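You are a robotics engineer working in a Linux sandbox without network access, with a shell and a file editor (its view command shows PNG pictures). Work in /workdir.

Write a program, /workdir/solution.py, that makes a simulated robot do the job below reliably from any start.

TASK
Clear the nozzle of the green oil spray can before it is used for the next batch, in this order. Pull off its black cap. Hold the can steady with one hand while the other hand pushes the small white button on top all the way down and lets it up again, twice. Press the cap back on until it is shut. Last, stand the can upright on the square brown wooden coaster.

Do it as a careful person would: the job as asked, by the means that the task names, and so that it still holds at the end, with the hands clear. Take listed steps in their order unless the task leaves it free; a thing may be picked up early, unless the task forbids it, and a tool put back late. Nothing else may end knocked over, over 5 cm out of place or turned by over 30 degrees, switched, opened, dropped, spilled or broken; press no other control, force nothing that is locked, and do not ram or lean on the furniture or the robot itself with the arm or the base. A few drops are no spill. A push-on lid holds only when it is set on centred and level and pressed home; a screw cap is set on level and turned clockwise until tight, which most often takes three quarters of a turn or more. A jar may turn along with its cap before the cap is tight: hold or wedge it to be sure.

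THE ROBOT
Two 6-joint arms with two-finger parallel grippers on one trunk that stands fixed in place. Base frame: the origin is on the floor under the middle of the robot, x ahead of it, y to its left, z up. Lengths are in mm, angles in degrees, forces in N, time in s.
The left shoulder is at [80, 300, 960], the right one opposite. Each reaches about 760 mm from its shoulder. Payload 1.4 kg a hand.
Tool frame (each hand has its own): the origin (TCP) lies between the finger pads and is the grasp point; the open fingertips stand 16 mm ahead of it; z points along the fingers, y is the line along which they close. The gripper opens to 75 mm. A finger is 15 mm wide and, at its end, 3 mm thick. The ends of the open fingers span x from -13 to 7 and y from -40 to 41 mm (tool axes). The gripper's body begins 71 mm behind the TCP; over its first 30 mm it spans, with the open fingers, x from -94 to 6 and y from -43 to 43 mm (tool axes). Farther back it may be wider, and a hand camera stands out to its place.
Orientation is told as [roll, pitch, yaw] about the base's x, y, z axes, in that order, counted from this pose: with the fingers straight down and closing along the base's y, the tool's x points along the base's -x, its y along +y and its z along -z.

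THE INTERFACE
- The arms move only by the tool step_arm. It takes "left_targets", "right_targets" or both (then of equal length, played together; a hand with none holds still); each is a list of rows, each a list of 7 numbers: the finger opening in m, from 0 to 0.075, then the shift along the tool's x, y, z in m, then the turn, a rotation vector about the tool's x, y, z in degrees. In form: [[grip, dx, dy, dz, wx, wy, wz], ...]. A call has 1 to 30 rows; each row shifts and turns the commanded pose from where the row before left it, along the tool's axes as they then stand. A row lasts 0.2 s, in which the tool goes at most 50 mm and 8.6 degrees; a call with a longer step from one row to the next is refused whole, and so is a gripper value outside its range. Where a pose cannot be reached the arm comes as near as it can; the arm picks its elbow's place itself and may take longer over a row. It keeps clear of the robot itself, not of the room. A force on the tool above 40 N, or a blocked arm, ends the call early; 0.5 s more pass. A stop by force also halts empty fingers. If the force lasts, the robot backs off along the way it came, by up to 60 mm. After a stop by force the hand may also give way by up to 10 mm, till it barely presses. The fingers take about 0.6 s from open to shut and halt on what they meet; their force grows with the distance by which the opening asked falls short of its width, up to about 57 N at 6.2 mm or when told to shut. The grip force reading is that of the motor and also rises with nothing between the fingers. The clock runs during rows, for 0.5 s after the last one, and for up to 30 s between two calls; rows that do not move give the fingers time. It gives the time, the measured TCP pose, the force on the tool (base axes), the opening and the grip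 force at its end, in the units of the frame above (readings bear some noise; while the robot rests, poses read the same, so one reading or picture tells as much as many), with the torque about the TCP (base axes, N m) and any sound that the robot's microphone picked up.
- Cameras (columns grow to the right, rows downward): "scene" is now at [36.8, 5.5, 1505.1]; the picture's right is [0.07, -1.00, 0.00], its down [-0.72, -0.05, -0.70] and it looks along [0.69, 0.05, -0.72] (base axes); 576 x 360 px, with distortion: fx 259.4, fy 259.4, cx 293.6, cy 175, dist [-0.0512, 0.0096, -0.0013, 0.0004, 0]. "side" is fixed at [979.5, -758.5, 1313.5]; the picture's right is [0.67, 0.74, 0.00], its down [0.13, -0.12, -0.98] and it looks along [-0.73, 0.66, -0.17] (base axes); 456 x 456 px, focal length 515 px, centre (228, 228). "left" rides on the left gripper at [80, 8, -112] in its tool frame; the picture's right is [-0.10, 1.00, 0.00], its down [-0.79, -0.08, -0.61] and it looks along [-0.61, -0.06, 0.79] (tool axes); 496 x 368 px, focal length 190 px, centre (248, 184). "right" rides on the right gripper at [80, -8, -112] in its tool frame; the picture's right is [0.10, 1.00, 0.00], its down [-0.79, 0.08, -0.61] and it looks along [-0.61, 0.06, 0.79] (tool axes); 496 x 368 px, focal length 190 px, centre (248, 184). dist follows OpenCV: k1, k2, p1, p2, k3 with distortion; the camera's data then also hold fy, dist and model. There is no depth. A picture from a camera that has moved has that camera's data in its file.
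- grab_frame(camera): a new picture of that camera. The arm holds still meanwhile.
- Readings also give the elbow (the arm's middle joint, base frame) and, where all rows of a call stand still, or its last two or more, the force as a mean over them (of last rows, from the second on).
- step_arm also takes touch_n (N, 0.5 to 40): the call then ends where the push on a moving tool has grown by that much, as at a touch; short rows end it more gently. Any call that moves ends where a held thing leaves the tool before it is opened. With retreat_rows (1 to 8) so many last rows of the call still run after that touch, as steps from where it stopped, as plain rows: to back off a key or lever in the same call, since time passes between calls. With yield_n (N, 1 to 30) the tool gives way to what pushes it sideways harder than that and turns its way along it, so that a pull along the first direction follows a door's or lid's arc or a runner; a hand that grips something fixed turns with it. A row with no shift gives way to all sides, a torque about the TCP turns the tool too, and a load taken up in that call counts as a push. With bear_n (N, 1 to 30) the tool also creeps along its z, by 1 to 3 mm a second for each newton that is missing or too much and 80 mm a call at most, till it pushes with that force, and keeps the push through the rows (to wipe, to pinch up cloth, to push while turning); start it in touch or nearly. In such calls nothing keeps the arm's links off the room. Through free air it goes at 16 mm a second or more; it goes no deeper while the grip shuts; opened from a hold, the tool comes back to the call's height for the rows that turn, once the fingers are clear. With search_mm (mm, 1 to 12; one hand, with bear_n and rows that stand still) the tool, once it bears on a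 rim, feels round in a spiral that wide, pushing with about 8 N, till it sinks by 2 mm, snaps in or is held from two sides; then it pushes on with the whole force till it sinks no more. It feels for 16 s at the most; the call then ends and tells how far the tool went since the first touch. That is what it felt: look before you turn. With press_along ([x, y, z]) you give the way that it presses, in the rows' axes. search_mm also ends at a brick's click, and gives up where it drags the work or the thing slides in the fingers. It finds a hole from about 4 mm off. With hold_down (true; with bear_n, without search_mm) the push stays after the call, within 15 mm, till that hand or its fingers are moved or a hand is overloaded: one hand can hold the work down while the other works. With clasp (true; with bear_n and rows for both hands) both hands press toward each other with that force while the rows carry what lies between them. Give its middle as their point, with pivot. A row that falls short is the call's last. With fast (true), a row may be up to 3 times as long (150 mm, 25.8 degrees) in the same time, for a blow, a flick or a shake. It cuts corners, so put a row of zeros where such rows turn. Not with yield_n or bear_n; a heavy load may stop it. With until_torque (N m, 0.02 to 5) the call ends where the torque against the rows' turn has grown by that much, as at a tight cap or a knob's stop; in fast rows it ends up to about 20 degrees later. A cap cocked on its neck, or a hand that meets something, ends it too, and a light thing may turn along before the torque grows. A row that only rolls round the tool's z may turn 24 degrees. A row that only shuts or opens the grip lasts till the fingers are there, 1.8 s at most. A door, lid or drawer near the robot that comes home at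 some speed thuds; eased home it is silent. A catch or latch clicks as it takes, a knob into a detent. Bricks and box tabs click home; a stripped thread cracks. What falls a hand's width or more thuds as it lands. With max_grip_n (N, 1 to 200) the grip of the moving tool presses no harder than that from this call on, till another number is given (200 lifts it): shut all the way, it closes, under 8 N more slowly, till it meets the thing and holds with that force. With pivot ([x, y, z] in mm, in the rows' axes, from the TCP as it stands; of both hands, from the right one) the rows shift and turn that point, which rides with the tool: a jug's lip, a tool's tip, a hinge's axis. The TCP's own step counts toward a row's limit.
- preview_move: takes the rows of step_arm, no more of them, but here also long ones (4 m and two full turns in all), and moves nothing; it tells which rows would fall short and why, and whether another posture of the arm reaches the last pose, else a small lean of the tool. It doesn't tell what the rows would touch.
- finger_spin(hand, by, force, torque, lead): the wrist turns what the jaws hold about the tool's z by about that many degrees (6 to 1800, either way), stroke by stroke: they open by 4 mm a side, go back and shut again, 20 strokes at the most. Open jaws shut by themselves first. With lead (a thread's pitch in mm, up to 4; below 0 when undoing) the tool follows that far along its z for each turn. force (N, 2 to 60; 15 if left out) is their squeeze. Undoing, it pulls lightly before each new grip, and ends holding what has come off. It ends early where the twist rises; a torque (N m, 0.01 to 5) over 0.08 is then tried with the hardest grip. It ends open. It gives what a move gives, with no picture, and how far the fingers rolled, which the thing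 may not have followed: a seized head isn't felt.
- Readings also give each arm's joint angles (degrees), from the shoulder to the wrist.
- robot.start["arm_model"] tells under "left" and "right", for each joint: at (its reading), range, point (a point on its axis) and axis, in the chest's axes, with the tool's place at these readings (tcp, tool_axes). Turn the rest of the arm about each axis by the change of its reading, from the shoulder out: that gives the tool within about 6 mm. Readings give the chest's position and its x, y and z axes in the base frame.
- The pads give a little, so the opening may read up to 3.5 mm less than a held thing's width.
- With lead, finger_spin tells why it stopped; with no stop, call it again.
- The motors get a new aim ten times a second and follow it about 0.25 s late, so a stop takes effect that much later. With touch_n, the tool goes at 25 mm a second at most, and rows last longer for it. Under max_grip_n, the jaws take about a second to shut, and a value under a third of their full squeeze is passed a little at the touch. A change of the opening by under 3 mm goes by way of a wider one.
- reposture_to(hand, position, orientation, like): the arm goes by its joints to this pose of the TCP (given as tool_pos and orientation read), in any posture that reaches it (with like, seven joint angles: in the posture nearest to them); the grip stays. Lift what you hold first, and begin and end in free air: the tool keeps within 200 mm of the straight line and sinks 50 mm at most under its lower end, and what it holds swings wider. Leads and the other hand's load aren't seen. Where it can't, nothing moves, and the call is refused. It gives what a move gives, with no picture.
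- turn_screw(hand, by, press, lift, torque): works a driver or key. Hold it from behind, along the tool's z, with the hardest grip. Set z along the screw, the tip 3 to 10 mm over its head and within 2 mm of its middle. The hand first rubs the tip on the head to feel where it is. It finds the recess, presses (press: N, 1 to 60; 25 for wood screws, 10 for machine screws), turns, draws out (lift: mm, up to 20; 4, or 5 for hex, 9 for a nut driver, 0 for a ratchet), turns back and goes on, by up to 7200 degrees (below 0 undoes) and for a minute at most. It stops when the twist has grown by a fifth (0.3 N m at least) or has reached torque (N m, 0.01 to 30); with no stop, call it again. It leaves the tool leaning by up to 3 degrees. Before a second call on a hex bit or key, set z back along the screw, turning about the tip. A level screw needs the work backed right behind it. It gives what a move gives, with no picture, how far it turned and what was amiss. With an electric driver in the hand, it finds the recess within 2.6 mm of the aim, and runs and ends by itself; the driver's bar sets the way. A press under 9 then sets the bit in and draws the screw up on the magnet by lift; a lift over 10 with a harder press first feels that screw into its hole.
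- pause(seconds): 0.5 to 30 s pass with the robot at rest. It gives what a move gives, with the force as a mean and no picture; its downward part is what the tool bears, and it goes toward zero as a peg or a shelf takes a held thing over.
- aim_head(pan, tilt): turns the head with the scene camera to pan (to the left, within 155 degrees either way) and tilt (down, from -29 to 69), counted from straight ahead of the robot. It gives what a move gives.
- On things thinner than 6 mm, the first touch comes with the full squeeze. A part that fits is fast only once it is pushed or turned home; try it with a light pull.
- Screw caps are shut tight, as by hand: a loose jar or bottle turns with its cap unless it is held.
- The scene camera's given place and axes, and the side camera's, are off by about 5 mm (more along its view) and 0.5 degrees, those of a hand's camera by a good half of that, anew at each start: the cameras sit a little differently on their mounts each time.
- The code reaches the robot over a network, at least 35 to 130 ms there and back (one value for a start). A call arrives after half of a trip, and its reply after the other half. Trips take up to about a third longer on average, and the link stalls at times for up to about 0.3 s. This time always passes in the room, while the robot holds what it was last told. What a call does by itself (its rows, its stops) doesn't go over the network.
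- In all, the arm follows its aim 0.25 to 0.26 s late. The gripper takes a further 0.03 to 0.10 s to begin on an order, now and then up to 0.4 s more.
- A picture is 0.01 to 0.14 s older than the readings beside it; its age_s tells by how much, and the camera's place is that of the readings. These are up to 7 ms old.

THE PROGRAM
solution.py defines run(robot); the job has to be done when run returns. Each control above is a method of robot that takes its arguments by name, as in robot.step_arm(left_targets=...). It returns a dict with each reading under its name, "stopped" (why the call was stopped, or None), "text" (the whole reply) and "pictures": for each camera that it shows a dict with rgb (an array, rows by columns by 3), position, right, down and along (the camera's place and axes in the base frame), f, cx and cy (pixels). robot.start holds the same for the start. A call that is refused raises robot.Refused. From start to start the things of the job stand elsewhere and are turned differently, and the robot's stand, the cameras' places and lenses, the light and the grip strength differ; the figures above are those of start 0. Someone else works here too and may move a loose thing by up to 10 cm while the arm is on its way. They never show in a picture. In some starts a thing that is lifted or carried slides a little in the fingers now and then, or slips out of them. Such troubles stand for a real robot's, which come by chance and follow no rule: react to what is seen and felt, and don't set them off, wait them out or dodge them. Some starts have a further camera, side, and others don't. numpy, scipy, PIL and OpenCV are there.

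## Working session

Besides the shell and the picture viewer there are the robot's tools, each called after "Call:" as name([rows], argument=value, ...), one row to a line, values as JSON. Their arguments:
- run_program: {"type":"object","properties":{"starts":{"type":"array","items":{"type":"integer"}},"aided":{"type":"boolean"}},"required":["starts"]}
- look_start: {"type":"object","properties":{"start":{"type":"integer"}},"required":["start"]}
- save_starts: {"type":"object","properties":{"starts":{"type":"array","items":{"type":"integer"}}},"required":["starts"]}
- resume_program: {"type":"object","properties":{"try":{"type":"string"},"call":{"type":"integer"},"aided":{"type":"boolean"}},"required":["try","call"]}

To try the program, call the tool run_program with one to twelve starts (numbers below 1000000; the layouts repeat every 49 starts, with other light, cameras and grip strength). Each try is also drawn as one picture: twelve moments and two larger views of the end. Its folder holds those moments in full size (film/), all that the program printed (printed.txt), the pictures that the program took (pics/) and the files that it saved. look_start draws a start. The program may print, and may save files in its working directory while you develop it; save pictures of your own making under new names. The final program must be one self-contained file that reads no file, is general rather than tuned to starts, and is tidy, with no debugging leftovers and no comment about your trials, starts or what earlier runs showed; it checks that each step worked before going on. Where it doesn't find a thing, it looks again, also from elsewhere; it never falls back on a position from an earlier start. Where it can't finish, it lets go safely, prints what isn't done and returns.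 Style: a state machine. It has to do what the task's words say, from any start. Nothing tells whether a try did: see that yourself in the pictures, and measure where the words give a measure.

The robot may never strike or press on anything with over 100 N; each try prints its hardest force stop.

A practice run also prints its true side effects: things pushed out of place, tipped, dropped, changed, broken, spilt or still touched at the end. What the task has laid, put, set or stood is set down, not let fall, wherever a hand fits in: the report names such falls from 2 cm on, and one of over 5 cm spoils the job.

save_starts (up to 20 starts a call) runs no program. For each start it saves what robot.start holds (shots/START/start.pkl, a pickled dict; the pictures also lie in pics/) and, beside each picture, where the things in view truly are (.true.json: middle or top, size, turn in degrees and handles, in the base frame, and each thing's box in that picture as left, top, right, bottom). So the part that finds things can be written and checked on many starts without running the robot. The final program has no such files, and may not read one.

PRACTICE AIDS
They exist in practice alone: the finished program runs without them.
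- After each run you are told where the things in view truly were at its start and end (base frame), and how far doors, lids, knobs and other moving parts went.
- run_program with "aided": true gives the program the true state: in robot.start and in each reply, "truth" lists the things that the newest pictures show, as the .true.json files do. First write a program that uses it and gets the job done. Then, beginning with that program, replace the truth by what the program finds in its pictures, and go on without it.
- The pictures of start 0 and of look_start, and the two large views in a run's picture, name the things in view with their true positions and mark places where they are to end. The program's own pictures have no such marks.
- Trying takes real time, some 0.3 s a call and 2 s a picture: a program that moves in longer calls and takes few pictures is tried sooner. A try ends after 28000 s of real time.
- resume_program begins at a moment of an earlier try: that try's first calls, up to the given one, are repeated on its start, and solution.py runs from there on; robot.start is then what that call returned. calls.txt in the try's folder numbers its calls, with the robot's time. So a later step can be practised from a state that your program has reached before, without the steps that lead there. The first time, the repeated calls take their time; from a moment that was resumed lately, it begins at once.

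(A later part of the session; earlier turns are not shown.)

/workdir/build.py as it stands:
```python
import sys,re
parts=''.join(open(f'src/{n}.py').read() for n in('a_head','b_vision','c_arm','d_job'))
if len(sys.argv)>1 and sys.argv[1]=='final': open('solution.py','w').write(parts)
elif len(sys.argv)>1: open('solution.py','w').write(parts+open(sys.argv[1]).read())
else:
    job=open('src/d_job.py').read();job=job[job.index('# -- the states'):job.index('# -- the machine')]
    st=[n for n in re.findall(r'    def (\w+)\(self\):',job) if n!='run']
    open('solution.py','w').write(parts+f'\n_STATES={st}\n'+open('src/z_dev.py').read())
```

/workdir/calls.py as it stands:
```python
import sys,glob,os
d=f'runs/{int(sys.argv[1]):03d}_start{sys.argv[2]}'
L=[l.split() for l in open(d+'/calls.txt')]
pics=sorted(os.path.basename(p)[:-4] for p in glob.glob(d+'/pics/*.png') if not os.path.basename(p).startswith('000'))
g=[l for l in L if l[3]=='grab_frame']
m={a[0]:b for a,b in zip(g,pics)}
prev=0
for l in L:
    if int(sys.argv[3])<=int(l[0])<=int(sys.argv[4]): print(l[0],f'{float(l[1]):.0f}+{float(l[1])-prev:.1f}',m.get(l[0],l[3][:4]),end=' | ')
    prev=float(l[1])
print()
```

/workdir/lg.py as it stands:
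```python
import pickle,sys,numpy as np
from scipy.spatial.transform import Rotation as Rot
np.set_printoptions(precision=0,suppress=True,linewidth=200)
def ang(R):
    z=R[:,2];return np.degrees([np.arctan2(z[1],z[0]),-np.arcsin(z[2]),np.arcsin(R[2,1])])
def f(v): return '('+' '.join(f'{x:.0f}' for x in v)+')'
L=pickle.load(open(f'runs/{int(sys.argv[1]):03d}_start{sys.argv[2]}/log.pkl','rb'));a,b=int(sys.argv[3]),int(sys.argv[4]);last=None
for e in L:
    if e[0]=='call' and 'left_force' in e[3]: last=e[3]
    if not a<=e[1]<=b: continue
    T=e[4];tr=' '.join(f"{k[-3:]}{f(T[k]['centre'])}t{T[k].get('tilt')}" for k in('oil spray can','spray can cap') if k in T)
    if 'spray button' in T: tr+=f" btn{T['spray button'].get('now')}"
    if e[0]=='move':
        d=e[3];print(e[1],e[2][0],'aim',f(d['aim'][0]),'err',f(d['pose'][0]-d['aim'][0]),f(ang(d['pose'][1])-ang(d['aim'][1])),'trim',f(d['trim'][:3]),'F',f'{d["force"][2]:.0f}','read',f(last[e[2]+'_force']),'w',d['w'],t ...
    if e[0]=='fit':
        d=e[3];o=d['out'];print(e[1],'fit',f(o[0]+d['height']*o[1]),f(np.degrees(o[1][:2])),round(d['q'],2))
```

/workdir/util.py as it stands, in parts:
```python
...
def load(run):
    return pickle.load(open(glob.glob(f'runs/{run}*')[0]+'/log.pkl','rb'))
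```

Call:
run_program(starts=[400,401,402,403,404,405,406,407,408,409,410,411], aided=false)

```text
start 400: the program ran to its end; ended at 148 s after 116 calls; force stops 0; side effects: oil spray/cap tipped; oil spray/cap on the floor; picture: runs/043_start400/film.png
truly, at the start (base frame, mm): oil spray can middle [595.0, 150.0, 1016.0], turned -14.0 degrees; wooden coaster middle [660.0, -148.0, 944.0], turned 46.0 degrees; spray can cap middle [595.0, 150.0, 1104.0], turned -14.0 degrees; right baking cupboard door middle [518.0, -346.0, 525.0], turned to 0.0 degrees (shut 0.0, open 108.0)
truly, at the end (base frame, mm): oil spray can middle [499.0, 104.0, 1016.0], turned 11.0 degrees; spray button middle [499.0, 104.0, 1101.0], slid to -0.0 (shut 0.0, open 3.0); wooden coaster middle [660.0, -148.0, 944.0], turned 46.0 degrees
truly, parts that move: right baking cupboard door turns from 0 (shut) to 108 (open) degrees: 0 at the start, 0 to 0 on the way, 0 at the end; kitchen scale tare button slides from 0 (shut) to 2 (open) mm: -0 at the start, -0 to -0 on the way, -0 at the end; spray button slides from 0 (shut) to 3 (open) mm: -0 at the start, -0 to -0 on the way, -0 at the end
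Setback: the left hand does not get to its place
Setback: the left hand does not get to its place
Setback: the left hand does not get to its place
Setback: the left hand does not get to its place
Setback: the left hand does not get to its place
Setback: the left hand does not get to its place
Setback: the left hand does not get to its place
Setback: the left hand does not get to its place
Not done: pressing the button twice, shutting the cap, standing the can on the coaster

start 401: the program ran to its end; ended at 227 s after 173 calls; force stops 0; side effects: none; picture: runs/043_start401/film.png
truly, at the start (base frame, mm): oil spray can middle [673.0, 70.0, 1016.0], turned -31.0 degrees; wooden coaster middle [546.0, -200.0, 944.0], turned 68.0 degrees; right baking cupboard door middle [518.0, -346.0, 525.0], turned to 0.0 degrees (shut 0.0, open 108.0)
truly, at the end (base frame, mm): oil spray can middle [673.0, 70.0, 1016.0], turned -31.0 degrees; wooden coaster middle [546.0, -200.0, 944.0], turned 68.0 degrees; spray can cap middle [673.0, 70.0, 1104.0], turned -31.0 degrees
truly, parts that move: right baking cupboard door turns from 0 (shut) to 108 (open) degrees: 0 at the start, 0 to 0 on the way, 0 at the end
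Setback: the right hand does not get to its place
Setback: the right hand does not get to its place
Setback: the right hand does not get to its place
Setback: the right hand does not get to its place
Setback: the right hand does not get to its place
Setback: the right hand does not get to its place
Setback: the right hand does not get to its place
Not done: pressing the button twice, shutting the cap, standing the can on the coaster

start 402: the program ran to its end; ended at 280 s after 235 calls; force stops 0; side effects: none; picture: runs/043_start402/film.png
truly, at the start (base frame, mm): oil spray can middle [592.0, -116.0, 1016.0], turned -8.0 degrees; wooden coaster middle [474.0, -108.0, 944.0], turned -161.0 degrees
truly, at the end (base frame, mm): oil spray can middle [468.0, -111.0, 1025.0], turned 28.0 degrees; wooden coaster middle [474.0, -108.0, 944.0], turned -161.0 degrees; spray can cap middle [468.0, -111.0, 1113.0], turned 27.0 degrees; measuring jug middle [715.0, -540.0, 1012.0], turned -70.0 degrees
truly, parts that move: kitchen scale tare button slides from 0 (shut) to 2 (open) mm: -0 at the start, -0 to -0 on the way, -0 at the end; spray button slides from 0 (shut) to 3 (open) mm: -0 at the start, -0 to 2.8 on the way, -0 at the end; top drawer slides from 0 (shut) to 615 (open) mm: 0 at the start, 0 to 0 on the way, 0 at the end
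Done.

start 403: the program ran to its end; ended at 301 s after 247 calls; force stops 0; side effects: none; picture: runs/043_start403/film.png
truly, at the start (base frame, mm): oil spray can middle [472.0, 54.0, 1016.0], turned 133.0 degrees; wooden coaster middle [515.0, -220.0, 944.0], turned -48.0 degrees; spray can cap middle [472.0, 54.0, 1104.0], turned 133.0 degrees
truly, at the end (base frame, mm): oil spray can middle [516.0, -215.0, 1025.0], turned 150.0 degrees; wooden coaster middle [515.0, -220.0, 944.0], turned -48.0 degrees; spray can cap middle [516.0, -215.0, 1113.0], turned 149.0 degrees
truly, parts that move: spray button slides from 0 (shut) to 3 (open) mm: -0 at the start, -0 to 2.7 on the way, -0 at the end; top drawer slides from 0 (shut) to 615 (open) mm: 0 at the start, 0 to 0 on the way, 0 at the end
Done.

start 404: the program ran to its end; ended at 259 s after 211 calls; force stops 0; side effects: none; picture: runs/043_start404/film.png
truly, at the start (base frame, mm): oil spray can middle [536.0, 198.0, 1016.0], turned -110.0 degrees; wooden coaster middle [562.0, -228.0, 944.0], turned -69.0 degrees; spray can cap middle [536.0, 198.0, 1104.0], turned -110.0 degrees; right baking cupboard door middle [518.0, -346.0, 525.0], turned to 0.0 degrees (shut 0.0, open 108.0)
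truly, at the end (base frame, mm): oil spray can middle [558.0, -220.0, 1025.0], turned -96.0 degrees; wooden coaster middle [562.0, -228.0, 944.0], turned -69.0 degrees; spray can cap middle [558.0, -220.0, 1113.0], turned -92.0 degrees
truly, parts that move: right baking cupboard door turns from 0 (shut) to 108 (open) degrees: 0 at the start, 0 to 0 on the way, 0 at the end; spray button slides from 0 (shut) to 3 (open) mm: -0 at the start, -0 to 2.5 on the way, -0 at the end
Done.

start 405: the program ran to its end; ended at 268 s after 205 calls; force stops 0; side effects: none; picture: runs/043_start405/film.png
truly, at the start (base frame, mm): oil spray can middle [580.0, 110.0, 1016.0], turned -25.0 degrees; wooden coaster middle [592.0, -111.0, 944.0], turned 166.0 degrees; spray can cap middle [580.0, 110.0, 1104.0], turned -25.0 degrees; right baking cupboard door middle [518.0, -446.0, 525.0], turned to 0.0 degrees (shut 0.0, open 108.0)
truly, at the end (base frame, mm): oil spray can middle [595.0, -110.0, 1025.0], turned -9.0 degrees; wooden coaster middle [593.0, -111.0, 944.0], turned 166.0 degrees; spray can cap middle [595.0, -110.0, 1113.0], turned -13.0 degrees
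truly, parts that move: right baking cupboard door turns from 0 (shut) to 108 (open) degrees: 0 at the start, 0 to 0 on the way, 0 at the end; spray button slides from 0 (shut) to 3 (open) mm: -0 at the start, -0 to 1.8 on the way, -0 at the end; top drawer slides from 0 (shut) to 615 (open) mm: 0 at the start, 0 to 0 on the way, 0 at the end
Done.

start 406: the program ran to its end; ended at 546 s after 441 calls; force stops 0; side effects: oil spray/cap tipped; oil spray/cap on the floor; picture: runs/043_start406/film.png
truly, at the start (base frame, mm): oil spray can middle [463.0, -78.0, 1016.0], turned 51.0 degrees; wooden coaster middle [430.0, -198.0, 944.0], turned -8.0 degrees; spray can cap middle [463.0, -78.0, 1104.0], turned 51.0 degrees
truly, at the end (base frame, mm): oil spray can middle [402.0, 99.0, 1016.0], turned 114.0 degrees; spray button middle [402.0, 99.0, 1101.0], slid to -0.0 (shut 0.0, open 3.0); wooden coaster middle [430.0, -198.0, 944.0], turned -8.0 degrees; measuring jug middle [715.0, -540.0, 1012.0], turned -70.0 degrees
truly, parts that move: spray button slides from 0 (shut) to 3 (open) mm: -0 at the start, -0 to 2.7 on the way, -0 at the end; top drawer slides from 0 (shut) to 615 (open) mm: 0 at the start, 0 to 0 on the way, 0 at the end
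Setback: the cap did not snap shut
Setback: the right hand does not get to its place
Setback: the cap is not to be seen
Setback: the cap is not to be seen
Setback: the cap is not to be seen
Setback: the cap is not to be seen
Setback: the cap is not to be seen
Not done: shutting the cap, standing the can on the coaster

start 407: the program ran to its end; ended at 703 s after 591 calls; force stops 0; side effects: none; picture: runs/043_start407/film.png
truly, at the start (base frame, mm): oil spray can middle [518.0, 116.0, 1016.0], turned 172.0 degrees; wooden coaster middle [484.0, -122.0, 944.0], turned -9.0 degrees; spray can cap middle [518.0, 116.0, 1104.0], turned 172.0 degrees; right baking cupboard door middle [468.0, -446.0, 525.0], turned to 0.0 degrees (shut 0.0, open 108.0)
truly, at the end (base frame, mm): oil spray can middle [490.0, -130.0, 1025.0], turned -121.0 degrees; wooden coaster middle [485.0, -122.0, 944.0], turned -10.0 degrees; spray can cap middle [490.0, -130.0, 1113.0], turned -116.0 degrees
truly, parts that move: right baking cupboard door turns from 0 (shut) to 108 (open) degrees: 0 at the start, 0 to 0 on the way, 0 at the end; spray button slides from 0 (shut) to 3 (open) mm: -0 at the start, -0 to 2.9 on the way, -0 at the end; top drawer slides from 0 (shut) to 615 (open) mm: 0 at the start, 0 to 0 on the way, 0 at the end
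Setback: the cap is not to be seen
Done.

start 408: the program ran to its end; ended at 307 s after 256 calls; force stops 0; side effects: none; picture: runs/043_start408/film.png
truly, at the start (base frame, mm): oil spray can middle [492.0, 29.0, 1016.0], turned 98.0 degrees; wooden coaster middle [539.0, -251.0, 944.0], turned -5.0 degrees; spray can cap middle [492.0, 29.0, 1104.0], turned 98.0 degrees; right baking cupboard door middle [468.0, -446.0, 525.0], turned to 0.0 degrees (shut 0.0, open 108.0)
truly, at the end (base frame, mm): oil spray can middle [538.0, -248.0, 1025.0], turned 116.0 degrees; wooden coaster middle [539.0, -251.0, 944.0], turned -5.0 degrees; spray can cap middle [538.0, -248.0, 1113.0], turned 113.0 degrees
truly, parts that move: right baking cupboard door turns from 0 (shut) to 108 (open) degrees: 0 at the start, 0 to 0 on the way, 0 at the end; spray button slides from 0 (shut) to 3 (open) mm: -0 at the start, -0 to 2.8 on the way, -0 at the end; top drawer slides from 0 (shut) to 615 (open) mm: 0 at the start, 0 to 0 on the way, 0 at the end
Done.

start 409: the program ran to its end; ended at 223 s after 164 calls; force stops 0; side effects: none; picture: runs/043_start409/film.png
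truly, at the start (base frame, mm): oil spray can middle [425.0, 105.0, 1016.0], turned 81.0 degrees; wooden coaster middle [583.0, -131.0, 944.0], turned 93.0 degrees; spray can cap middle [425.0, 105.0, 1104.0], turned 81.0 degrees
truly, at the end (base frame, mm): oil spray can middle [583.0, -128.0, 1025.0], turned 81.0 degrees; wooden coaster middle [583.0, -131.0, 944.0], turned 93.0 degrees; spray can cap middle [583.0, -128.0, 1113.0], turned 81.0 degrees; measuring jug middle [715.0, -490.0, 1012.0], turned -70.0 degrees
truly, parts that move: spray button slides from 0 (shut) to 3 (open) mm: -0 at the start, -0 to 2.8 on the way, -0 at the end; top drawer slides from 0 (shut) to 615 (open) mm: 0 at the start, 0 to 0 on the way, 0 at the end; kitchen scale tare button slides from 0 (shut) to 2 (open) mm: -0 at the start, -0 to -0 on the way, -0 at the end
Done.

start 410: the program ran to its end; ended at 277 s after 219 calls; force stops 0; side effects: none; picture: runs/043_start410/film.png
truly, at the start (base frame, mm): oil spray can middle [602.0, -7.0, 1016.0], turned -102.0 degrees; wooden coaster middle [613.0, -122.0, 944.0], turned -57.0 degrees; right baking cupboard door middle [518.0, -346.0, 525.0], turned to 0.0 degrees (shut 0.0, open 108.0)
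truly, at the end (base frame, mm): oil spray can middle [614.0, -130.0, 1025.0], turned -76.0 degrees; wooden coaster middle [613.0, -122.0, 944.0], turned -57.0 degrees; spray can cap middle [614.0, -130.0, 1113.0], turned -80.0 degrees
truly, parts that move: right baking cupboard door turns from 0 (shut) to 108 (open) degrees: 0 at the start, 0 to 0 on the way, 0 at the end; kitchen scale tare button slides from 0 (shut) to 2 (open) mm: -0 at the start, -0 to -0 on the way, -0 at the end; spray button slides from 0 (shut) to 3 (open) mm: -0 at the start, -0 to 2.6 on the way, -0 at the end
Done.

start 411: the program ran to its end; ended at 550 s after 454 calls; force stops 0; side effects: none; picture: runs/043_start411/film.png
truly, at the start (base frame, mm): oil spray can middle [563.0, 194.0, 1016.0], turned -82.0 degrees; wooden coaster middle [476.0, -182.0, 944.0], turned -11.0 degrees; spray can cap middle [563.0, 194.0, 1104.0], turned -82.0 degrees
truly, at the end (base frame, mm): oil spray can middle [412.0, 98.0, 1016.0], turned -14.0 degrees; wooden coaster middle [476.0, -182.0, 944.0], turned -11.0 degrees; spray can cap middle [403.0, 116.0, 1099.0], turned 12.0 degrees; measuring jug middle [715.0, -440.0, 1012.0], turned -70.0 degrees
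truly, parts that move: kitchen scale tare button slides from 0 (shut) to 2 (open) mm: -0 at the start, -0 to -0 on the way, -0 at the end; spray button slides from 0 (shut) to 3 (open) mm: -0 at the start, -0 to 2.9 on the way, -0 at the end
Setback: stopped in row 12 (left hand): the held thing left the tool; the commanded pose is now the measured one
Setback: the cap is not to be seen
Setback: the cap is not to be seen
Setback: the cap is not to be seen
Setback: the cap is not to be seen
Setback: the cap is not to be seen
Setback: the cap is not to be seen
Not done: shutting the cap, standing the can on the coaster
```

View /workdir/runs/043_start400/film.png

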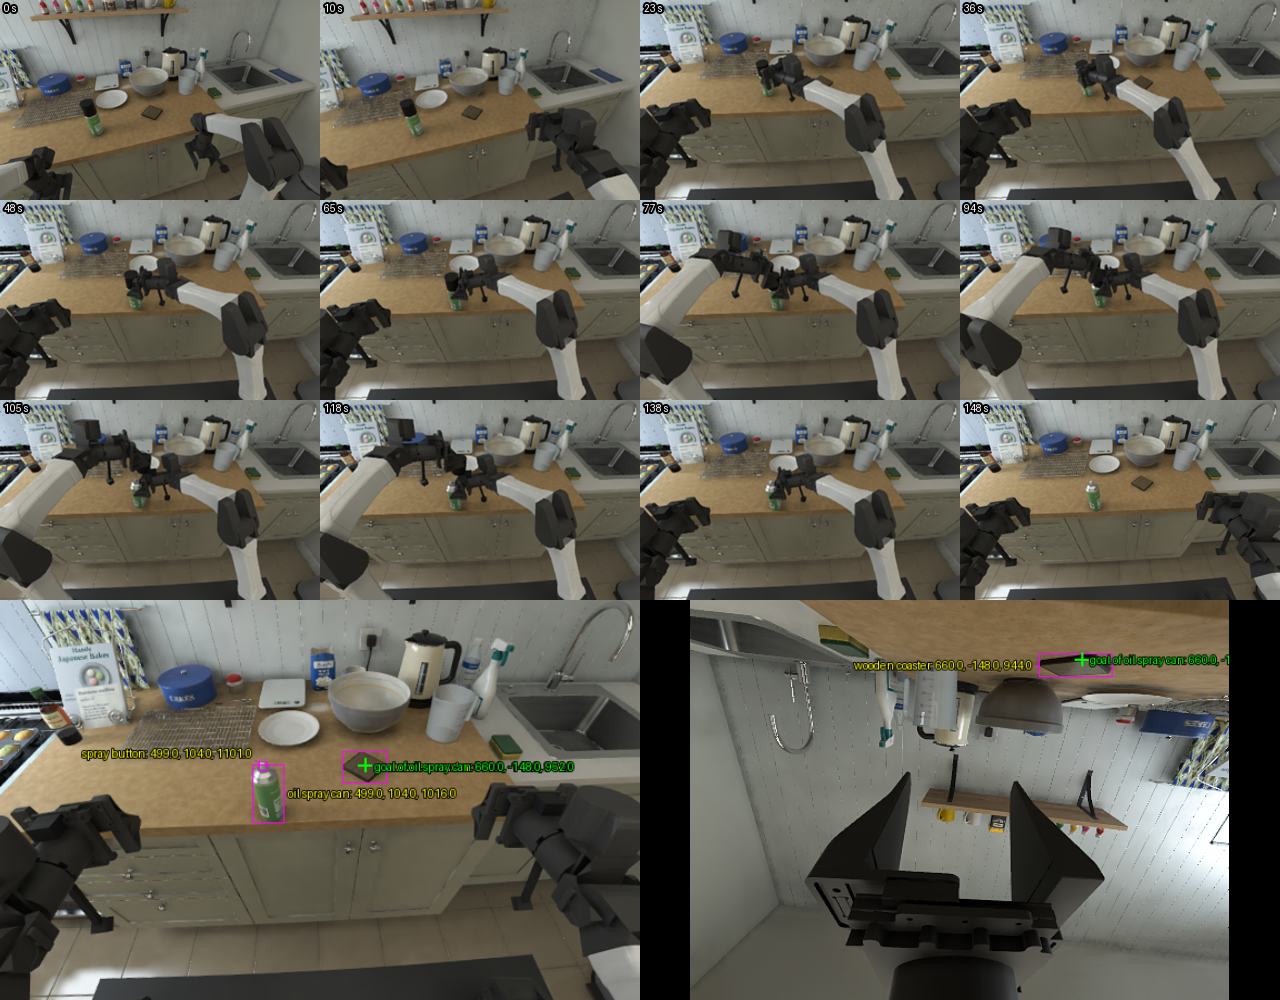

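```bash
cd /workdir; python calls.py 43 400 55 116 | sed 's/ step//g'; for s in 406 407 411; do ls runs/043_start$s/pics | grep scene.png | tr '\n' ' ' | sed 's/_scene.png//g'; echo; done
```

```text
55 72+1.9 | 56 74+2.0 | 57 74+0.8 | 58 74+0.1 070_left | 59 76+1.9 | 60 77+0.8 | 61 78+0.9 | 62 79+0.7 | 63 79+0.2 076_left | 64 81+1.7 | 65 82+0.8 | 66 82+0.8 | 67 83+0.8 | 68 83+0.1 082_left | 69 85+1.8 | 70 86+0.8 | 71 87+0.8 | 72 88+0.9 | 73 88+0.1 088_left | 74 89+1.8 | 75 90+0.8 | 76 91+0.8 | 77 92+0.8 | 78 94+1.8 | 79 97+3.0 | 80 100+3.0 | 81 103+3.4 | 82 105+1.8 | 83 106+0.9 | 84 108+1.8 | 85 109+1.5 | 86 110+1.0 | 87 111+0.8 | 88 112+1.0 | 89 113+1.0 | 90 114+0.9 | 91 115+1.1 | 92 116+1.0 | 93 117+0.8 | 94 118+1.0 | 95 119+1.0 | 96 119+0.8 | 97 120+1.0 | 98 121+1.0 | 99 122+0.8 | 100 123+1.0 | 101 124+1.0 | 102 125+0.8 | 103 126+1.0 | 104 127+1.0 | 105 128+0.8 | 106 129+1.0 | 107 130+1.0 | 108 131+1.2 | 109 133+2.1 | 110 134+1.3 | 111 138+3.6 | 112 139+0.8 | 113 141+2.0 | 114 143+2.0 | 115 144+1.2 | 116 148+4.4 | 
000 005 137 191 239 294 312 371 373 375 384 396 398 400 409 419 421 423 432 444 446 448 457 468 470 472 
000 008 160 201 235 248 299 301 303 312 362 406 439 449 547 588 623 636 
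000 005 167 211 251 264 341 350 352 354 363 372 374 376 385 398 400 402 411 430 432 434 443 457 459 461 470 481 483 485 
```

```bash
cd /workdir && cat > dev/probe.py <<'E'
def run(robot):
    s = robot.start
    for h in ('left', 'right'):
        print(h, *[s[h + k] for k in ('_tool_pos', '_orientation', '_force', '_gripper_width', '_joint angles')])
    print([l for l in s['text'].split('\n') if not l.startswith(('left_', 'right_', 'chest', 'head')) and 'joints allow' not in l])
    T = {}
    for c in ('left', 'right'):
        r = robot.grab_frame(camera=c)
        T.update({t['name']: (t['centre'], t.get('tilt')) for t in r.get('truth') or [] if 'spray can' in t['name']})
    print(T)
E
cp dev/probe.py solution.py; python calls.py 43 401 1 30 | sed 's/ step//g'; python calls.py 43 406 150 262 | sed 's/ step//g' | tr '|' '\n' | grep -E "_left|_scene|_right|\+[3-9]\." | tr '\n' '|'; echo; python calls.py 43 411 60 215 | sed 's/ step//g' | tr '|' '\n' | grep -E "_left|_scene|_right|\+[3-9]\." | tr '\n' '|'
```

```text
1 2+1.6 | 2 5+3.6 | 3 7+1.5 | 4 10+3.6 | 5 12+1.3 aim_ | 6 12+0.0 008_scene | 7 16+4.1 | 8 16+0.1 010_right | 9 19+2.9 | 10 20+0.8 | 11 20+0.0 014_right | 12 22+2.1 | 13 22+0.0 016_right | 14 24+2.3 | 15 25+1.0 | 16 26+1.0 | 17 27+1.0 | 18 27+0.0 022_right | 19 29+1.7 | 20 29+0.8 | 21 31+1.3 | 22 32+0.8 | 23 32+0.1 028_right | 24 33+1.8 | 25 34+0.9 | 26 35+1.0 | 27 37+1.3 | 28 37+0.8 | 29 38+0.7 | 30 40+2.0 | 
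 151 194+3.4 | 152 194+0.1 178_left | 155 197+0.1 182_left | 161 204+0.1 188_left | 162 207+3.1 | 163 207+0.1 191_scene | 165 210+0.1 193_left | 168 214+0.1 196_left | 171 216+0.1 199_left | 175 220+0.1 204_left | 179 223+0.1 208_left | 182 226+0.1 211_left | 184 230+3.4 | 185 230+0.1 215_left | 186 231+0.5 216_left | 190 236+0.1 220_left | 195 244+3.2 | 201 254+3.6 | 206 265+4.6 | 207 265+0.1 239_scene | 208 269+4.0 | 210 270+0.0 242_right | 214 275+0.1 246_right | 216 277+0.0 248_right | 220 281+0.1 253_right | 225 285+0.1 258_right | 228 287+0.1 261_right | 235 295+0.1 269_right | 241 301+0.1 275_right | 245 305+0.1 279_right | 247 307+0.0 281_right | 250 311+0.1 285_right | 252 312+0.1 287_right | 254 314+0.1 289_right | 255 317+3.0 | 259 321+0.1 294_scene | 261 322+0.1 296_right | 262 326+3.5 |
60 70+0.1 071_right | 65 74+0.0 077_right | 70 78+0.1 082_right | 72 84+3.6 | 73 84+0.0 086_left | 77 89+0.2 091_left | 82 93+0.1 097_left | 87 97+0.0 103_left | 89 103+3.0 | 92 105+0.0 109_left | 94 111+3.8 | 95 111+0.0 113_left | 98 114+0.1 116_left | 104 120+0.0 123_left | 105 124+3.2 | 107 129+3.6 | 108 129+0.1 128_left | 110 131+0.1 131_left | 113 133+0.0 134_left | 117 136+0.0 138_left | 119 141+3.1 | 123 145+0.1 145_left | 128 150+0.1 151_left | 132 152+0.0 155_left | 134 157+3.1 | 141 170+3.7 | 142 170+0.0 167_scene | 144 172+0.0 169_left | 146 175+0.0 171_left | 149 177+0.1 174_left | 154 181+0.1 180_left | 157 185+0.0 183_left | 159 189+3.4 | 160 189+0.0 187_left | 161 190+0.4 188_left | 167 196+0.0 194_left | 170 203+3.2 | 176 213+3.6 | 181 222+4.4 | 182 222+0.1 211_scene | 183 226+4.0 | 184 226+0.0 213_right | 187 230+0.1 216_right | 189 232+0.0 218_right | 192 235+0.0 222_right | 197 239+0.0 227_right | 200 242+0.0 230_right | 203 245+0.0 233_right | 206 248+0.0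 237_right | 212 254+0.0 243_right | 215 257+0.0 246_right |
```

Call:
resume_program(try="043_start400", call=82, aided=true)

```text
start 400: the program ran to its end; ended at 105 s after 2 calls; force stops 0; side effects: oil spray is still touched; oil spray/cap is still touched; picture: runs/044_start400/film.png
truly, at the start (base frame, mm): oil spray can middle [595.0, 150.0, 1016.0], turned -14.0 degrees; wooden coaster middle [660.0, -148.0, 944.0], turned 46.0 degrees; spray can cap middle [595.0, 150.0, 1104.0], turned -14.0 degrees; right baking cupboard door middle [518.0, -346.0, 525.0], turned to 0.0 degrees (shut 0.0, open 108.0)
truly, at the end (base frame, mm): oil spray can middle [512.0, 86.0, 1016.0], turned 9.0 degrees; spray button middle [512.0, 86.0, 1101.0], slid to -0.0 (shut 0.0, open 3.0); wooden coaster middle [660.0, -148.0, 944.0], turned 46.0 degrees; spray can cap middle [514.0, 45.0, 1183.0], turned 4.0 degrees; side plate middle [850.0, 75.0, 950.0], turned -90.0 degrees
truly, parts that move: right baking cupboard door turns from 0 (shut) to 108 (open) degrees: 0 at the start, 0 to 0 on the way, 0 at the end; spray button slides from 0 (shut) to 3 (open) mm: -0 at the start, -0 to -0 on the way, -0 at the end
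left [518.0, 49.2, 1191.4] [21.0, -77.4, -88.4] [6.9, -0.7, 7.6] 57.0 [15.6, 17.7, 0.0, 67.6, 23.1, 40.1, -18.8]
right [507.1, 93.3, 1046.9] [-3.5, -79.0, 90.8] [3.2, -4.2, 1.7] 54.9 [28.5, 37.1, 0.0, 71.9, 1.4, 32.9, -18.0]
['t: 104.8']
{'oil spray can': ([512.0, 86.0, 1016.0], 0), 'spray can cap': ([514.0, 45.0, 1183.0], 9)}
```

```bash
cd /workdir && python build.py && python - <<'E'
import pickle
s=pickle.load(open('/workdir/shots/0/start.pkl','rb'))
print(s['arm_model']['left']['range'])
E
```

```text
[[-148.0, 173.0], [-88.0, 118.0], [0.0, 0.0], [2.0, 175.0], [-88.0, 88.0], [2.0, 178.0], [-118.0, 118.0]]
```

Call:
run_program(starts=[400,401,406,407,411], aided=true)

```text
start 400: the program ran to its end; ended at 202 s after 145 calls; force stops 0; side effects: oil spray/cap tipped; oil spray/cap on the floor; picture: runs/045_start400/film.png
truly, at the start (base frame, mm): oil spray can middle [595.0, 150.0, 1016.0], turned -14.0 degrees; wooden coaster middle [660.0, -148.0, 944.0], turned 46.0 degrees; spray can cap middle [595.0, 150.0, 1104.0], turned -14.0 degrees; right baking cupboard door middle [518.0, -346.0, 525.0], turned to 0.0 degrees (shut 0.0, open 108.0)
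truly, at the end (base frame, mm): oil spray can middle [507.0, 99.0, 1016.0], turned 10.0 degrees; spray button middle [507.0, 99.0, 1101.0], slid to -0.0 (shut 0.0, open 3.0); wooden coaster middle [660.0, -148.0, 944.0], turned 46.0 degrees
truly, parts that move: right baking cupboard door turns from 0 (shut) to 108 (open) degrees: 0 at the start, 0 to 0 on the way, 0 at the end; kitchen scale tare button slides from 0 (shut) to 2 (open) mm: -0 at the start, -0 to -0 on the way, -0 at the end; spray button slides from 0 (shut) to 3 (open) mm: -0 at the start, -0 to -0 on the way, -0 at the end
#63 pull_cap Setback: the left hand does not see what it is after
#117 park_cap Setback: the left hand does not get to its place
#120 park_cap Setback: the left hand does not get to its place
#123 park_cap Setback: the left hand does not get to its place
#126 park_cap Setback: the left hand does not get to its place
#129 park_cap Setback: the left hand does not get to its place
#132 park_cap Setback: the left hand does not get to its place
#135 park_cap Setback: the left hand does not get to its place
Not done: pressing the button twice, shutting the cap, standing the can on the coaster

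start 401: the program ran to its end; ended at 213 s after 153 calls; force stops 0; side effects: none; picture: runs/045_start401/film.png
truly, at the start (base frame, mm): oil spray can middle [673.0, 70.0, 1016.0], turned -31.0 degrees; wooden coaster middle [546.0, -200.0, 944.0], turned 68.0 degrees; right baking cupboard door middle [518.0, -346.0, 525.0], turned to 0.0 degrees (shut 0.0, open 108.0)
truly, at the end (base frame, mm): oil spray can middle [673.0, 70.0, 1016.0], turned -31.0 degrees; wooden coaster middle [546.0, -200.0, 944.0], turned 68.0 degrees; spray can cap middle [673.0, 70.0, 1104.0], turned -31.0 degrees
truly, parts that move: right baking cupboard door turns from 0 (shut) to 108 (open) degrees: 0 at the start, 0 to 0 on the way, 0 at the end
#22 bring_can Setback: the right hand does not get to its place
#38 bring_can Setback: the right hand does not get to its place
#73 bring_can Setback: the right hand does not get to its place
#90 bring_can Setback: the right hand does not get to its place
#108 bring_can Setback: the right hand does not get to its place
#128 bring_can Setback: a pose was out of reach
#148 bring_can Setback: the right hand does not get to its place
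Not done: pressing the button twice, shutting the cap, standing the can on the coaster

start 406: the program ran to its end; ended at 391 s after 325 calls; force stops 0; side effects: none; picture: runs/045_start406/film.png
truly, at the start (base frame, mm): oil spray can middle [463.0, -78.0, 1016.0], turned 51.0 degrees; wooden coaster middle [430.0, -198.0, 944.0], turned -8.0 degrees; spray can cap middle [463.0, -78.0, 1104.0], turned 51.0 degrees
truly, at the end (base frame, mm): oil spray can middle [426.0, -200.0, 1025.0], turned 78.0 degrees; wooden coaster middle [430.0, -198.0, 944.0], turned -8.0 degrees; spray can cap middle [426.0, -200.0, 1113.0], turned 75.0 degrees; measuring jug middle [715.0, -540.0, 1012.0], turned -70.0 degrees
truly, parts that move: spray button slides from 0 (shut) to 3 (open) mm: -0 at the start, -0 to 2.7 on the way, -0 at the end; top drawer slides from 0 (shut) to 615 (open) mm: 0 at the start, 0 to 0 on the way, 0 at the end
#168 shut_cap Setback: the cap did not snap shut
#219 shut_cap Setback: the cap did not snap shut
Done.

start 407: the program ran to its end; ended at 258 s after 215 calls; force stops 0; side effects: none; picture: runs/045_start407/film.png
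truly, at the start (base frame, mm): oil spray can middle [518.0, 116.0, 1016.0], turned 172.0 degrees; wooden coaster middle [484.0, -122.0, 944.0], turned -9.0 degrees; spray can cap middle [518.0, 116.0, 1104.0], turned 172.0 degrees; right baking cupboard door middle [468.0, -446.0, 525.0], turned to 0.0 degrees (shut 0.0, open 108.0)
truly, at the end (base frame, mm): oil spray can middle [481.0, -123.0, 1025.0], turned -178.0 degrees; wooden coaster middle [484.0, -122.0, 944.0], turned -10.0 degrees; spray can cap middle [481.0, -123.0, 1113.0], turned -177.0 degrees
truly, parts that move: right baking cupboard door turns from 0 (shut) to 108 (open) degrees: 0 at the start, 0 to 0 on the way, 0 at the end; spray button slides from 0 (shut) to 3 (open) mm: -0 at the start, -0 to 2.5 on the way, -0 at the end; top drawer slides from 0 (shut) to 615 (open) mm: 0 at the start, 0 to 0 on the way, 0 at the end
Done.

start 411: the program ran to its end; ended at 514 s after 424 calls; force stops 0; side effects: none; picture: runs/045_start411/film.png
truly, at the start (base frame, mm): oil spray can middle [563.0, 194.0, 1016.0], turned -82.0 degrees; wooden coaster middle [476.0, -182.0, 944.0], turned -11.0 degrees; spray can cap middle [563.0, 194.0, 1104.0], turned -82.0 degrees
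truly, at the end (base frame, mm): oil spray can middle [464.0, -178.0, 1025.0], turned -22.0 degrees; wooden coaster middle [476.0, -182.0, 944.0], turned -11.0 degrees; spray can cap middle [464.0, -178.0, 1113.0], turned -41.0 degrees; measuring jug middle [715.0, -440.0, 1012.0], turned -70.0 degrees
truly, parts that move: kitchen scale tare button slides from 0 (shut) to 2 (open) mm: -0 at the start, -0 to -0 on the way, -0 at the end; spray button slides from 0 (shut) to 3 (open) mm: -0 at the start, -0 to 3 on the way, -0 at the end
#70 pull_cap Setback: the left hand does not see what it is after
#276 slid 27; Done.
```

```bash
cd /workdir && python lg.py 45 400 56 64 | cut -c1-150; echo ...; python lg.py 45 400 92 120 | cut -c1-150; grep -n "out of reach" runs/045_start400/dev.txt | cut -c1-300 | head -3
```

```text
56 l aim (473 143 1126) err (-3 2 -3) (0 0 -0) trim (0 0 0) F 0 read (-7 1 -3) w 74.9 can(502 97 1016)t0 cap(502 97 1105)t0
57 l aim (473 143 1126) err (-0 -0 0) (-0 0 0) trim (3 -2 3) F 0 read (-4 0 -1) w 74.9 can(502 97 1016)t0 cap(502 97 1105)t0
58 fit (490 111 1121) (-15 20) 0.47
59 l aim (488 116 1118) err (1 0 7) (-0 -0 0) trim (3 -2 3) F 0 read (-0 1 2) w 74.9 can(502 97 1016)t0 cap(502 97 1105)t0
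60 l aim (488 116 1118) err (1 0 2) (-0 -0 1) trim (1 -2 -4) F 0 read (1 1 2) w 74.9 can(502 97 1016)t0 cap(502 97 1105)t0
61 l aim (488 116 1118) err (1 -0 -2) (0 0 -0) trim (0 -2 -6) F 0 read (1 1 1) w 74.9 can(502 97 1016)t0 cap(502 97 1105)t0
62 l aim (488 116 1118) err (1 -0 -2) (0 0 -0) trim (-1 -2 -4) F 0 read (0 1 0) w 74.9 can(502 97 1016)t0 cap(502 97 1105)t0
63 fit (491 114 1121) (-14 19) 0.34
63 fit (495 107 1120) (-12 13) 0.4
64 l aim (489 115 1116) err (0 -0 -0) (0 0 -0) trim (-1 -2 -4) F 0 read (3 -0 1) w 74.9 can(502 97 1016)t0 cap(502 97 1105)t0
...
92 l aim (499 96 1117) err (-2 5 3) (0 -0 -1) trim (1 -2 -4) F 0 read (-7 4 -3) w 74.9 can(502 96 1016)t0 cap(502 96 1105)t0
93 l aim (499 96 1117) err (0 3 3) (1 -0 0) trim (3 -6 -6) F 0 read (-4 6 1) w 74.9 can(504 93 1016)t0 cap(503 93 1105)t0
94 l aim (499 96 1117) err (1 2 3) (1 -0 1) trim (3 -9 -9) F 0 read (-0 4 4) w 74.9 can(505 93 1016)t0 cap(504 93 1105)t0
95 l aim (499 96 1117) err (2 1 2) (1 -0 1) trim (2 -11 -11) F 0 read (-8 7 -2) w 74.9 can(505 92 1016)t0 cap(504 92 1105)t0
96 fit (508 84 1115) (1 -1) 0.63
97 l aim (506 90 1115) err (1 3 3) (0 -0 0) trim (2 -11 -11) F 0 read (-3 9 4) w 74.9 can(508 88 1016)t0 cap(508 88 1105)t0
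98 l aim (506 90 1115) err (1 3 2) (0 -0 0) trim (1 -14 -14) F 0 read (-0 6 4) w 74.9 can(508 87 1016)t0 cap(508 87 1105)t0
99 l aim (506 90 1115) err (1 2 2) (0 0 0) trim (0 -17 -16) F 0 read (-10 9 -2) w 74.9 can(508 87 1016)t0 cap(508 87 1104)t0
100 l aim (506 90 1115) err (2 2 2) (1 0 1) trim (-1 -19 -18) F 0 read (-5 8 3) w 74.9 can(509 86 1016)t0 cap(509 86 1104)t0
101 fit (512 78 1115) (1 -1) 0.63
102 l aim (509 84 1115) err (0 5 1) (1 0 1) trim (-1 -19 -18) F 0 read (-7 10 0) w 74.9 can(511 83 1016)t0 cap(511 83 1105)t0
103 l aim (509 84 1115) err (2 3 1) (1 0 1) trim (-1 -23 -19) F 0 read (-10 11 -1) w 74.9 can(512 81 1016)t0 cap(512 81 1105)t0
104 l aim (509 84 1115) err (2 3 1) (1 0 1) trim (-3 -26 -20) F 0 read (-5 10 4) w 74.9 can(513 81 1016)t0 cap(513 81 1105)t0
105 l aim (509 84 1115) err (2 1 1) (1 -0 0) trim (-4 -28 -21) F 0 read (-6 11 4) w 74.9 can(513 80 1016)t0 cap(513 80 1105)t0
106 fit (516 72 1115) (2 -1) 0.64
107 l aim (514 77 1115) err (1 4 1) (0 -0 0) trim (-4 -28 -21) F 0 read (-7 11 3) w 74.9 can(516 76 1016)t0 cap(516 76 1105)t0
108 l aim (514 77 1115) err (3 2 1) (0 -0 -0) trim (-5 -32 -22) F 0 read (-6 12 2) w 74.9 can(518 74 1016)t0 cap(518 73 1105)t0
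109 l aim (514 77 1115) err (2 2 1) (0 -0 -0) trim (-7 -34 -22) F 0 read (-2 12 6) w 74.5 can(518 74 1016)t0 cap(518 73 1105)t0
110 l aim (514 77 1115) err (2 1 1) (0 -0 0) trim (-9 -35 -23) F 0 read (-1 14 7) w 74.5 can(519 73 1016)t0 cap(519 73 1105)t0
111 l aim (514 77 1115) err (6 -7 -1) (2 0 2) trim (-9 -35 -23) F 0 read (-1 8 4) w 57.0 can(517 76 1016)t0 cap(517 71 1106)t9
112 l aim (514 77 1115) err (6 -12 5) (1 -2 3) trim (-9 -35 -23) F 7 read (0 7 -1) w 57.0 can(517 77 1016)t0 cap(517 66 1111)t8
112 r aim (497 102 1047) err (15 -17 -3) (-2 1 1) trim (2 3 -5) F -7 read (-0 -6 5) w 54.9 can(517 77 1016)t0 cap(517 66 1111)t8
113 l aim (514 77 1115) err (6 -12 6) (1 -2 3) trim (-9 -35 -23) F 7 read (2 6 -0) w 57.0 can(517 77 1016)t0 cap(518 66 1111)t7
113 r aim (497 102 1047) err (15 -17 -3) (-2 1 1) trim (2 3 -5) F -7 read (-7 -10 3) w 54.9 can(517 77 1016)t0 cap(518 66 1111)t7
114 l aim (514 77 1115) err (6 -12 6) (1 -2 3) trim (-9 -35 -23) F 7 read (2 5 1) w 57.0 can(517 77 1016)t0 cap(518 66 1113)t7
114 r aim (497 102 1047) err (15 -17 -3) (-2 1 1) trim (2 3 -5) F -7 read (6 -6 8) w 54.9 can(517 77 1016)t0 cap(518 66 1113)t7
115 l aim (514 77 1115) err (-10 -47 75) (-5 -13 10) trim (-9 -35 -23) F 7 read (2 0 10) w 57.0 can(516 79 1016)t0 cap(498 26 1185)t11
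115 r aim (497 102 1047) err (15 -15 -3) (-2 1 1) trim (2 3 -5) F -7 read (-1 -6 5) w 54.9 can(516 79 1016)t0 cap(498 26 1185)t11
116 l aim (517 78 1166) err (-12 -42 23) (-6 -5 3) trim (-9 -35 -23) F 0 read (4 0 10) w 57.0 can(516 80 1016)t0 cap(499 31 1183)t6
116 r aim (497 102 1047) err (14 -15 0) (-2 1 0) trim (2 3 -5) F 0 read (-3 -7 -0) w 54.9 can(516 80 1016)t0 cap(499 31 1183)t6
117 l aim (517 78 1166) err (-11 -42 23) (-6 -5 3) trim (-9 -35 -23) F 0 read (-0 1 7) w 57.0 can(516 80 1016)t0 cap(499 31 1183)t6
118 l aim (506 36 1188) err (-8 -29 -1) (-4 -2 1) trim (-9 -35 -23) F 0 read (-5 3 -1) w 57.0 can(511 87 1016)t0 cap(493 4 1181)t6
119 r aim (506 94 1047) err (2 -0 -0) (0 0 0) trim (2 3 -5) F 0 read (-8 -5 0) w 54.9 can(512 87 1016)t1 cap(494 4 1181)t6
120 l aim (517 78 1166) err (-14 -56 20) (-8 -6 4) trim (-9 -35 -23) F 0 read (2 -6 6) w 57.0 can(511 88 1016)t0 cap(495 15 1181)t7
41:  #121 None ['left hand out of reach, approached as far as the arm can: row 5 (row 5: the arm would meet the other arm; short by 4.0 mm and 1.0 degrees)']
```

```bash
cd /workdir && python lg.py 45 401 6 22 | cut -c1-130; grep -n "out of reach" runs/045_start401/dev.txt | cut -c1-300 | head -2
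```

```text
7 r aim (548 -3 1093) err (0 -2 0) (-1 -0 0) trim (0 0 0) F 0 read (-7 -4 -3) w 75.0 can(673 70 1016)t0 cap(673 70 1104)t0
8 fit (691 73 1039) (-1 2) 0.58
9 r aim (620 31 1057) err (-2 3 4) (0 -0 1) trim (0 0 0) F 0 read (-6 -4 -1) w 75.0 can(673 70 1016)t0 cap(673 70 1104)t0
10 r aim (620 31 1057) err (-0 -1 2) (0 -0 -0) trim (2 -3 -4) F 0 read (-6 -3 -1) w 75.0 can(673 70 1016)t0 cap(673 70 1104)t0
11 fit (688 71 1041) (-0 2) 0.62
12 r aim (656 52 1049) err (0 -2 2) (-0 -0 -0) trim (2 -3 -4) F 0 read (-10 -6 -3) w 75.0 can(673 70 1016)t0 cap(673 70 1104)t0
13 fit (688 73 1042) (2 3) 0.63
14 r aim (685 68 1032) err (0 0 0) (0 0 0) trim (0 0 0) F 0 read (7 4 -0) w 75.0 can(673 70 1016)t0 cap(673 70 1104)t0
15 r aim (685 68 1055) err (0 0 0) (0 0 0) trim (0 0 0) F 0 read (-4 -3 -1) w 75.0 can(673 70 1016)t0 cap(673 70 1104)t0
16 r aim (685 68 1043) err (0 0 0) (0 0 0) trim (0 0 0) F 0 read (-2 -2 -0) w 75.0 can(673 70 1016)t0 cap(673 70 1104)t0
17 r aim (686 68 1046) err (0 0 0) (0 0 0) trim (0 0 0) F 0 read (-2 -2 1) w 75.0 can(673 70 1016)t0 cap(673 70 1104)t0
18 fit (682 73 1041) (0 3) 0.61
19 r aim (684 74 1041) err (1 -4 -32) (-0 4 -0) trim (0 0 0) F 0 read (7 2 -1) w 75.0 can(673 70 1016)t0 cap(673 70 1104)t0
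20 r aim (684 74 1041) err (1 -0 39) (-0 -5 0) trim (-1 4 29) F 0 read (-2 -3 2) w 75.0 can(673 70 1016)t0 cap(673 70 1104)t0
21 r aim (684 74 1041) err (-1 1 -19) (0 2 0) trim (-2 4 -7) F 0 read (4 2 0) w 75.0 can(673 70 1016)t0 cap(673 70 1104)t0
22 r aim (684 74 1041) err (-1 1 23) (0 -2 0) trim (-1 3 10) F 0 read (-3 -1 2) w 75.0 can(673 70 1016)t0 cap(673 70 1104)t0
7:  #14 None ['right hand out of reach, approached as far as the arm can: row 4 (row 4: the arm is stretched; short by 8.0 mm and 0.0 degrees)']
8:  #15 None ['right hand out of reach, approached as far as the arm can: row 2 (row 2: the arm is stretched; short by 8.0 mm and 1.0 degrees)']
```

```bash
cd /workdir && cat show.py | head -30; python lg.py 45 400 72 91 | grep -v "^[0-9]* . aim" | cut -c1-150 | tr '\n' ';'; python lg.py 45 400 80 91 | cut -c1-150; python show.py 45 400:58 400:81 400:87 400:91 400:96 400:106
```

```text
exec(open('vt.py').read())
# show.py RUN start:n ...
ims=[];run=int(sys.argv[1])
for a in sys.argv[2:]:
    s,n=map(int,a.split(':'))
    L=pickle.load(open(f'runs/{run:03d}_start{s}/log.pkl','rb'))
    es=[e for e in L if e[0]=='fit' and e[1]<=n];e=[x for x in es if x[1]==es[-1][1]][0]
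    p=e[2][1];v=View(p);d=e[3]
    im=draw(p,v,Axis(*d['guess']),d['pieces'],col=(255,0,0))
    im=draw(p,v,Axis(*d['out']),d['pieces'],im=im)
    ims.append(cv2.rotate(im[:640,220:780],cv2.ROTATE_180));print(s,e[1],round(d['q'],2),end='; ')
mont(ims,4,'v/a.png',1600)
76 fit (499 112 1044) (-1 -2) 0.66;80 fit (497 108 1047) (-1 -0) 0.57;84 fit (497 107 1046) (-0 0) 0.57;87 fit (489 105 1128) (-6 10) 0.56;91 fit (501 90 1117) (-2 2) 0.6;80 fit (497 108 1047) (-1 -0) 0.57
81 r aim (497 102 1047) err (1 -1 2) (0 -0 -0) trim (2 3 -1) F 0 read (-8 -4 -2) w 74.9 can(502 97 1016)t0 cap(502 97 1104)t0
82 r aim (497 102 1047) err (-0 1 2) (-0 -0 -0) trim (2 4 -3) F 0 read (-0 -1 -0) w 74.9 can(502 97 1016)t0 cap(502 97 1104)t0
83 r aim (497 102 1047) err (-1 0 0) (-0 0 0) trim (2 3 -5) F 0 read (-6 -3 -2) w 74.9 can(502 97 1016)t0 cap(502 97 1104)t0
84 fit (497 107 1046) (-0 0) 0.57
85 r aim (497 102 1047) err (-1 1 0) (-0 0 0) trim (2 3 -5) F 0 read (-4 -2 -0) w 54.9 can(501 97 1016)t1 cap(500 97 1105)t1
86 l aim (468 175 1193) err (-0 4 1) (1 0 0) trim (0 0 0) F 0 read (-4 -1 -4) w 74.9 can(501 97 1016)t1 cap(500 97 1105)t1
87 fit (489 105 1128) (-6 10) 0.56
88 l aim (451 185 1151) err (3 -0 -2) (0 0 0) trim (0 0 0) F 0 read (4 1 4) w 74.9 can(501 97 1016)t1 cap(500 98 1105)t1
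89 l aim (472 141 1136) err (-1 2 4) (0 -0 1) trim (0 0 0) F 0 read (1 3 3) w 74.9 can(501 98 1016)t1 cap(500 98 1105)t1
90 l aim (472 141 1136) err (-0 -0 -1) (0 -0 0) trim (1 -2 -4) F 0 read (-3 1 0) w 74.9 can(501 98 1016)t1 cap(500 98 1105)t1
91 fit (501 90 1117) (-2 2) 0.6
400 58 0.47; 400 80 0.57; 400 87 0.56; 400 91 0.6; 400 96 0.63; 400 106 0.64; 
```

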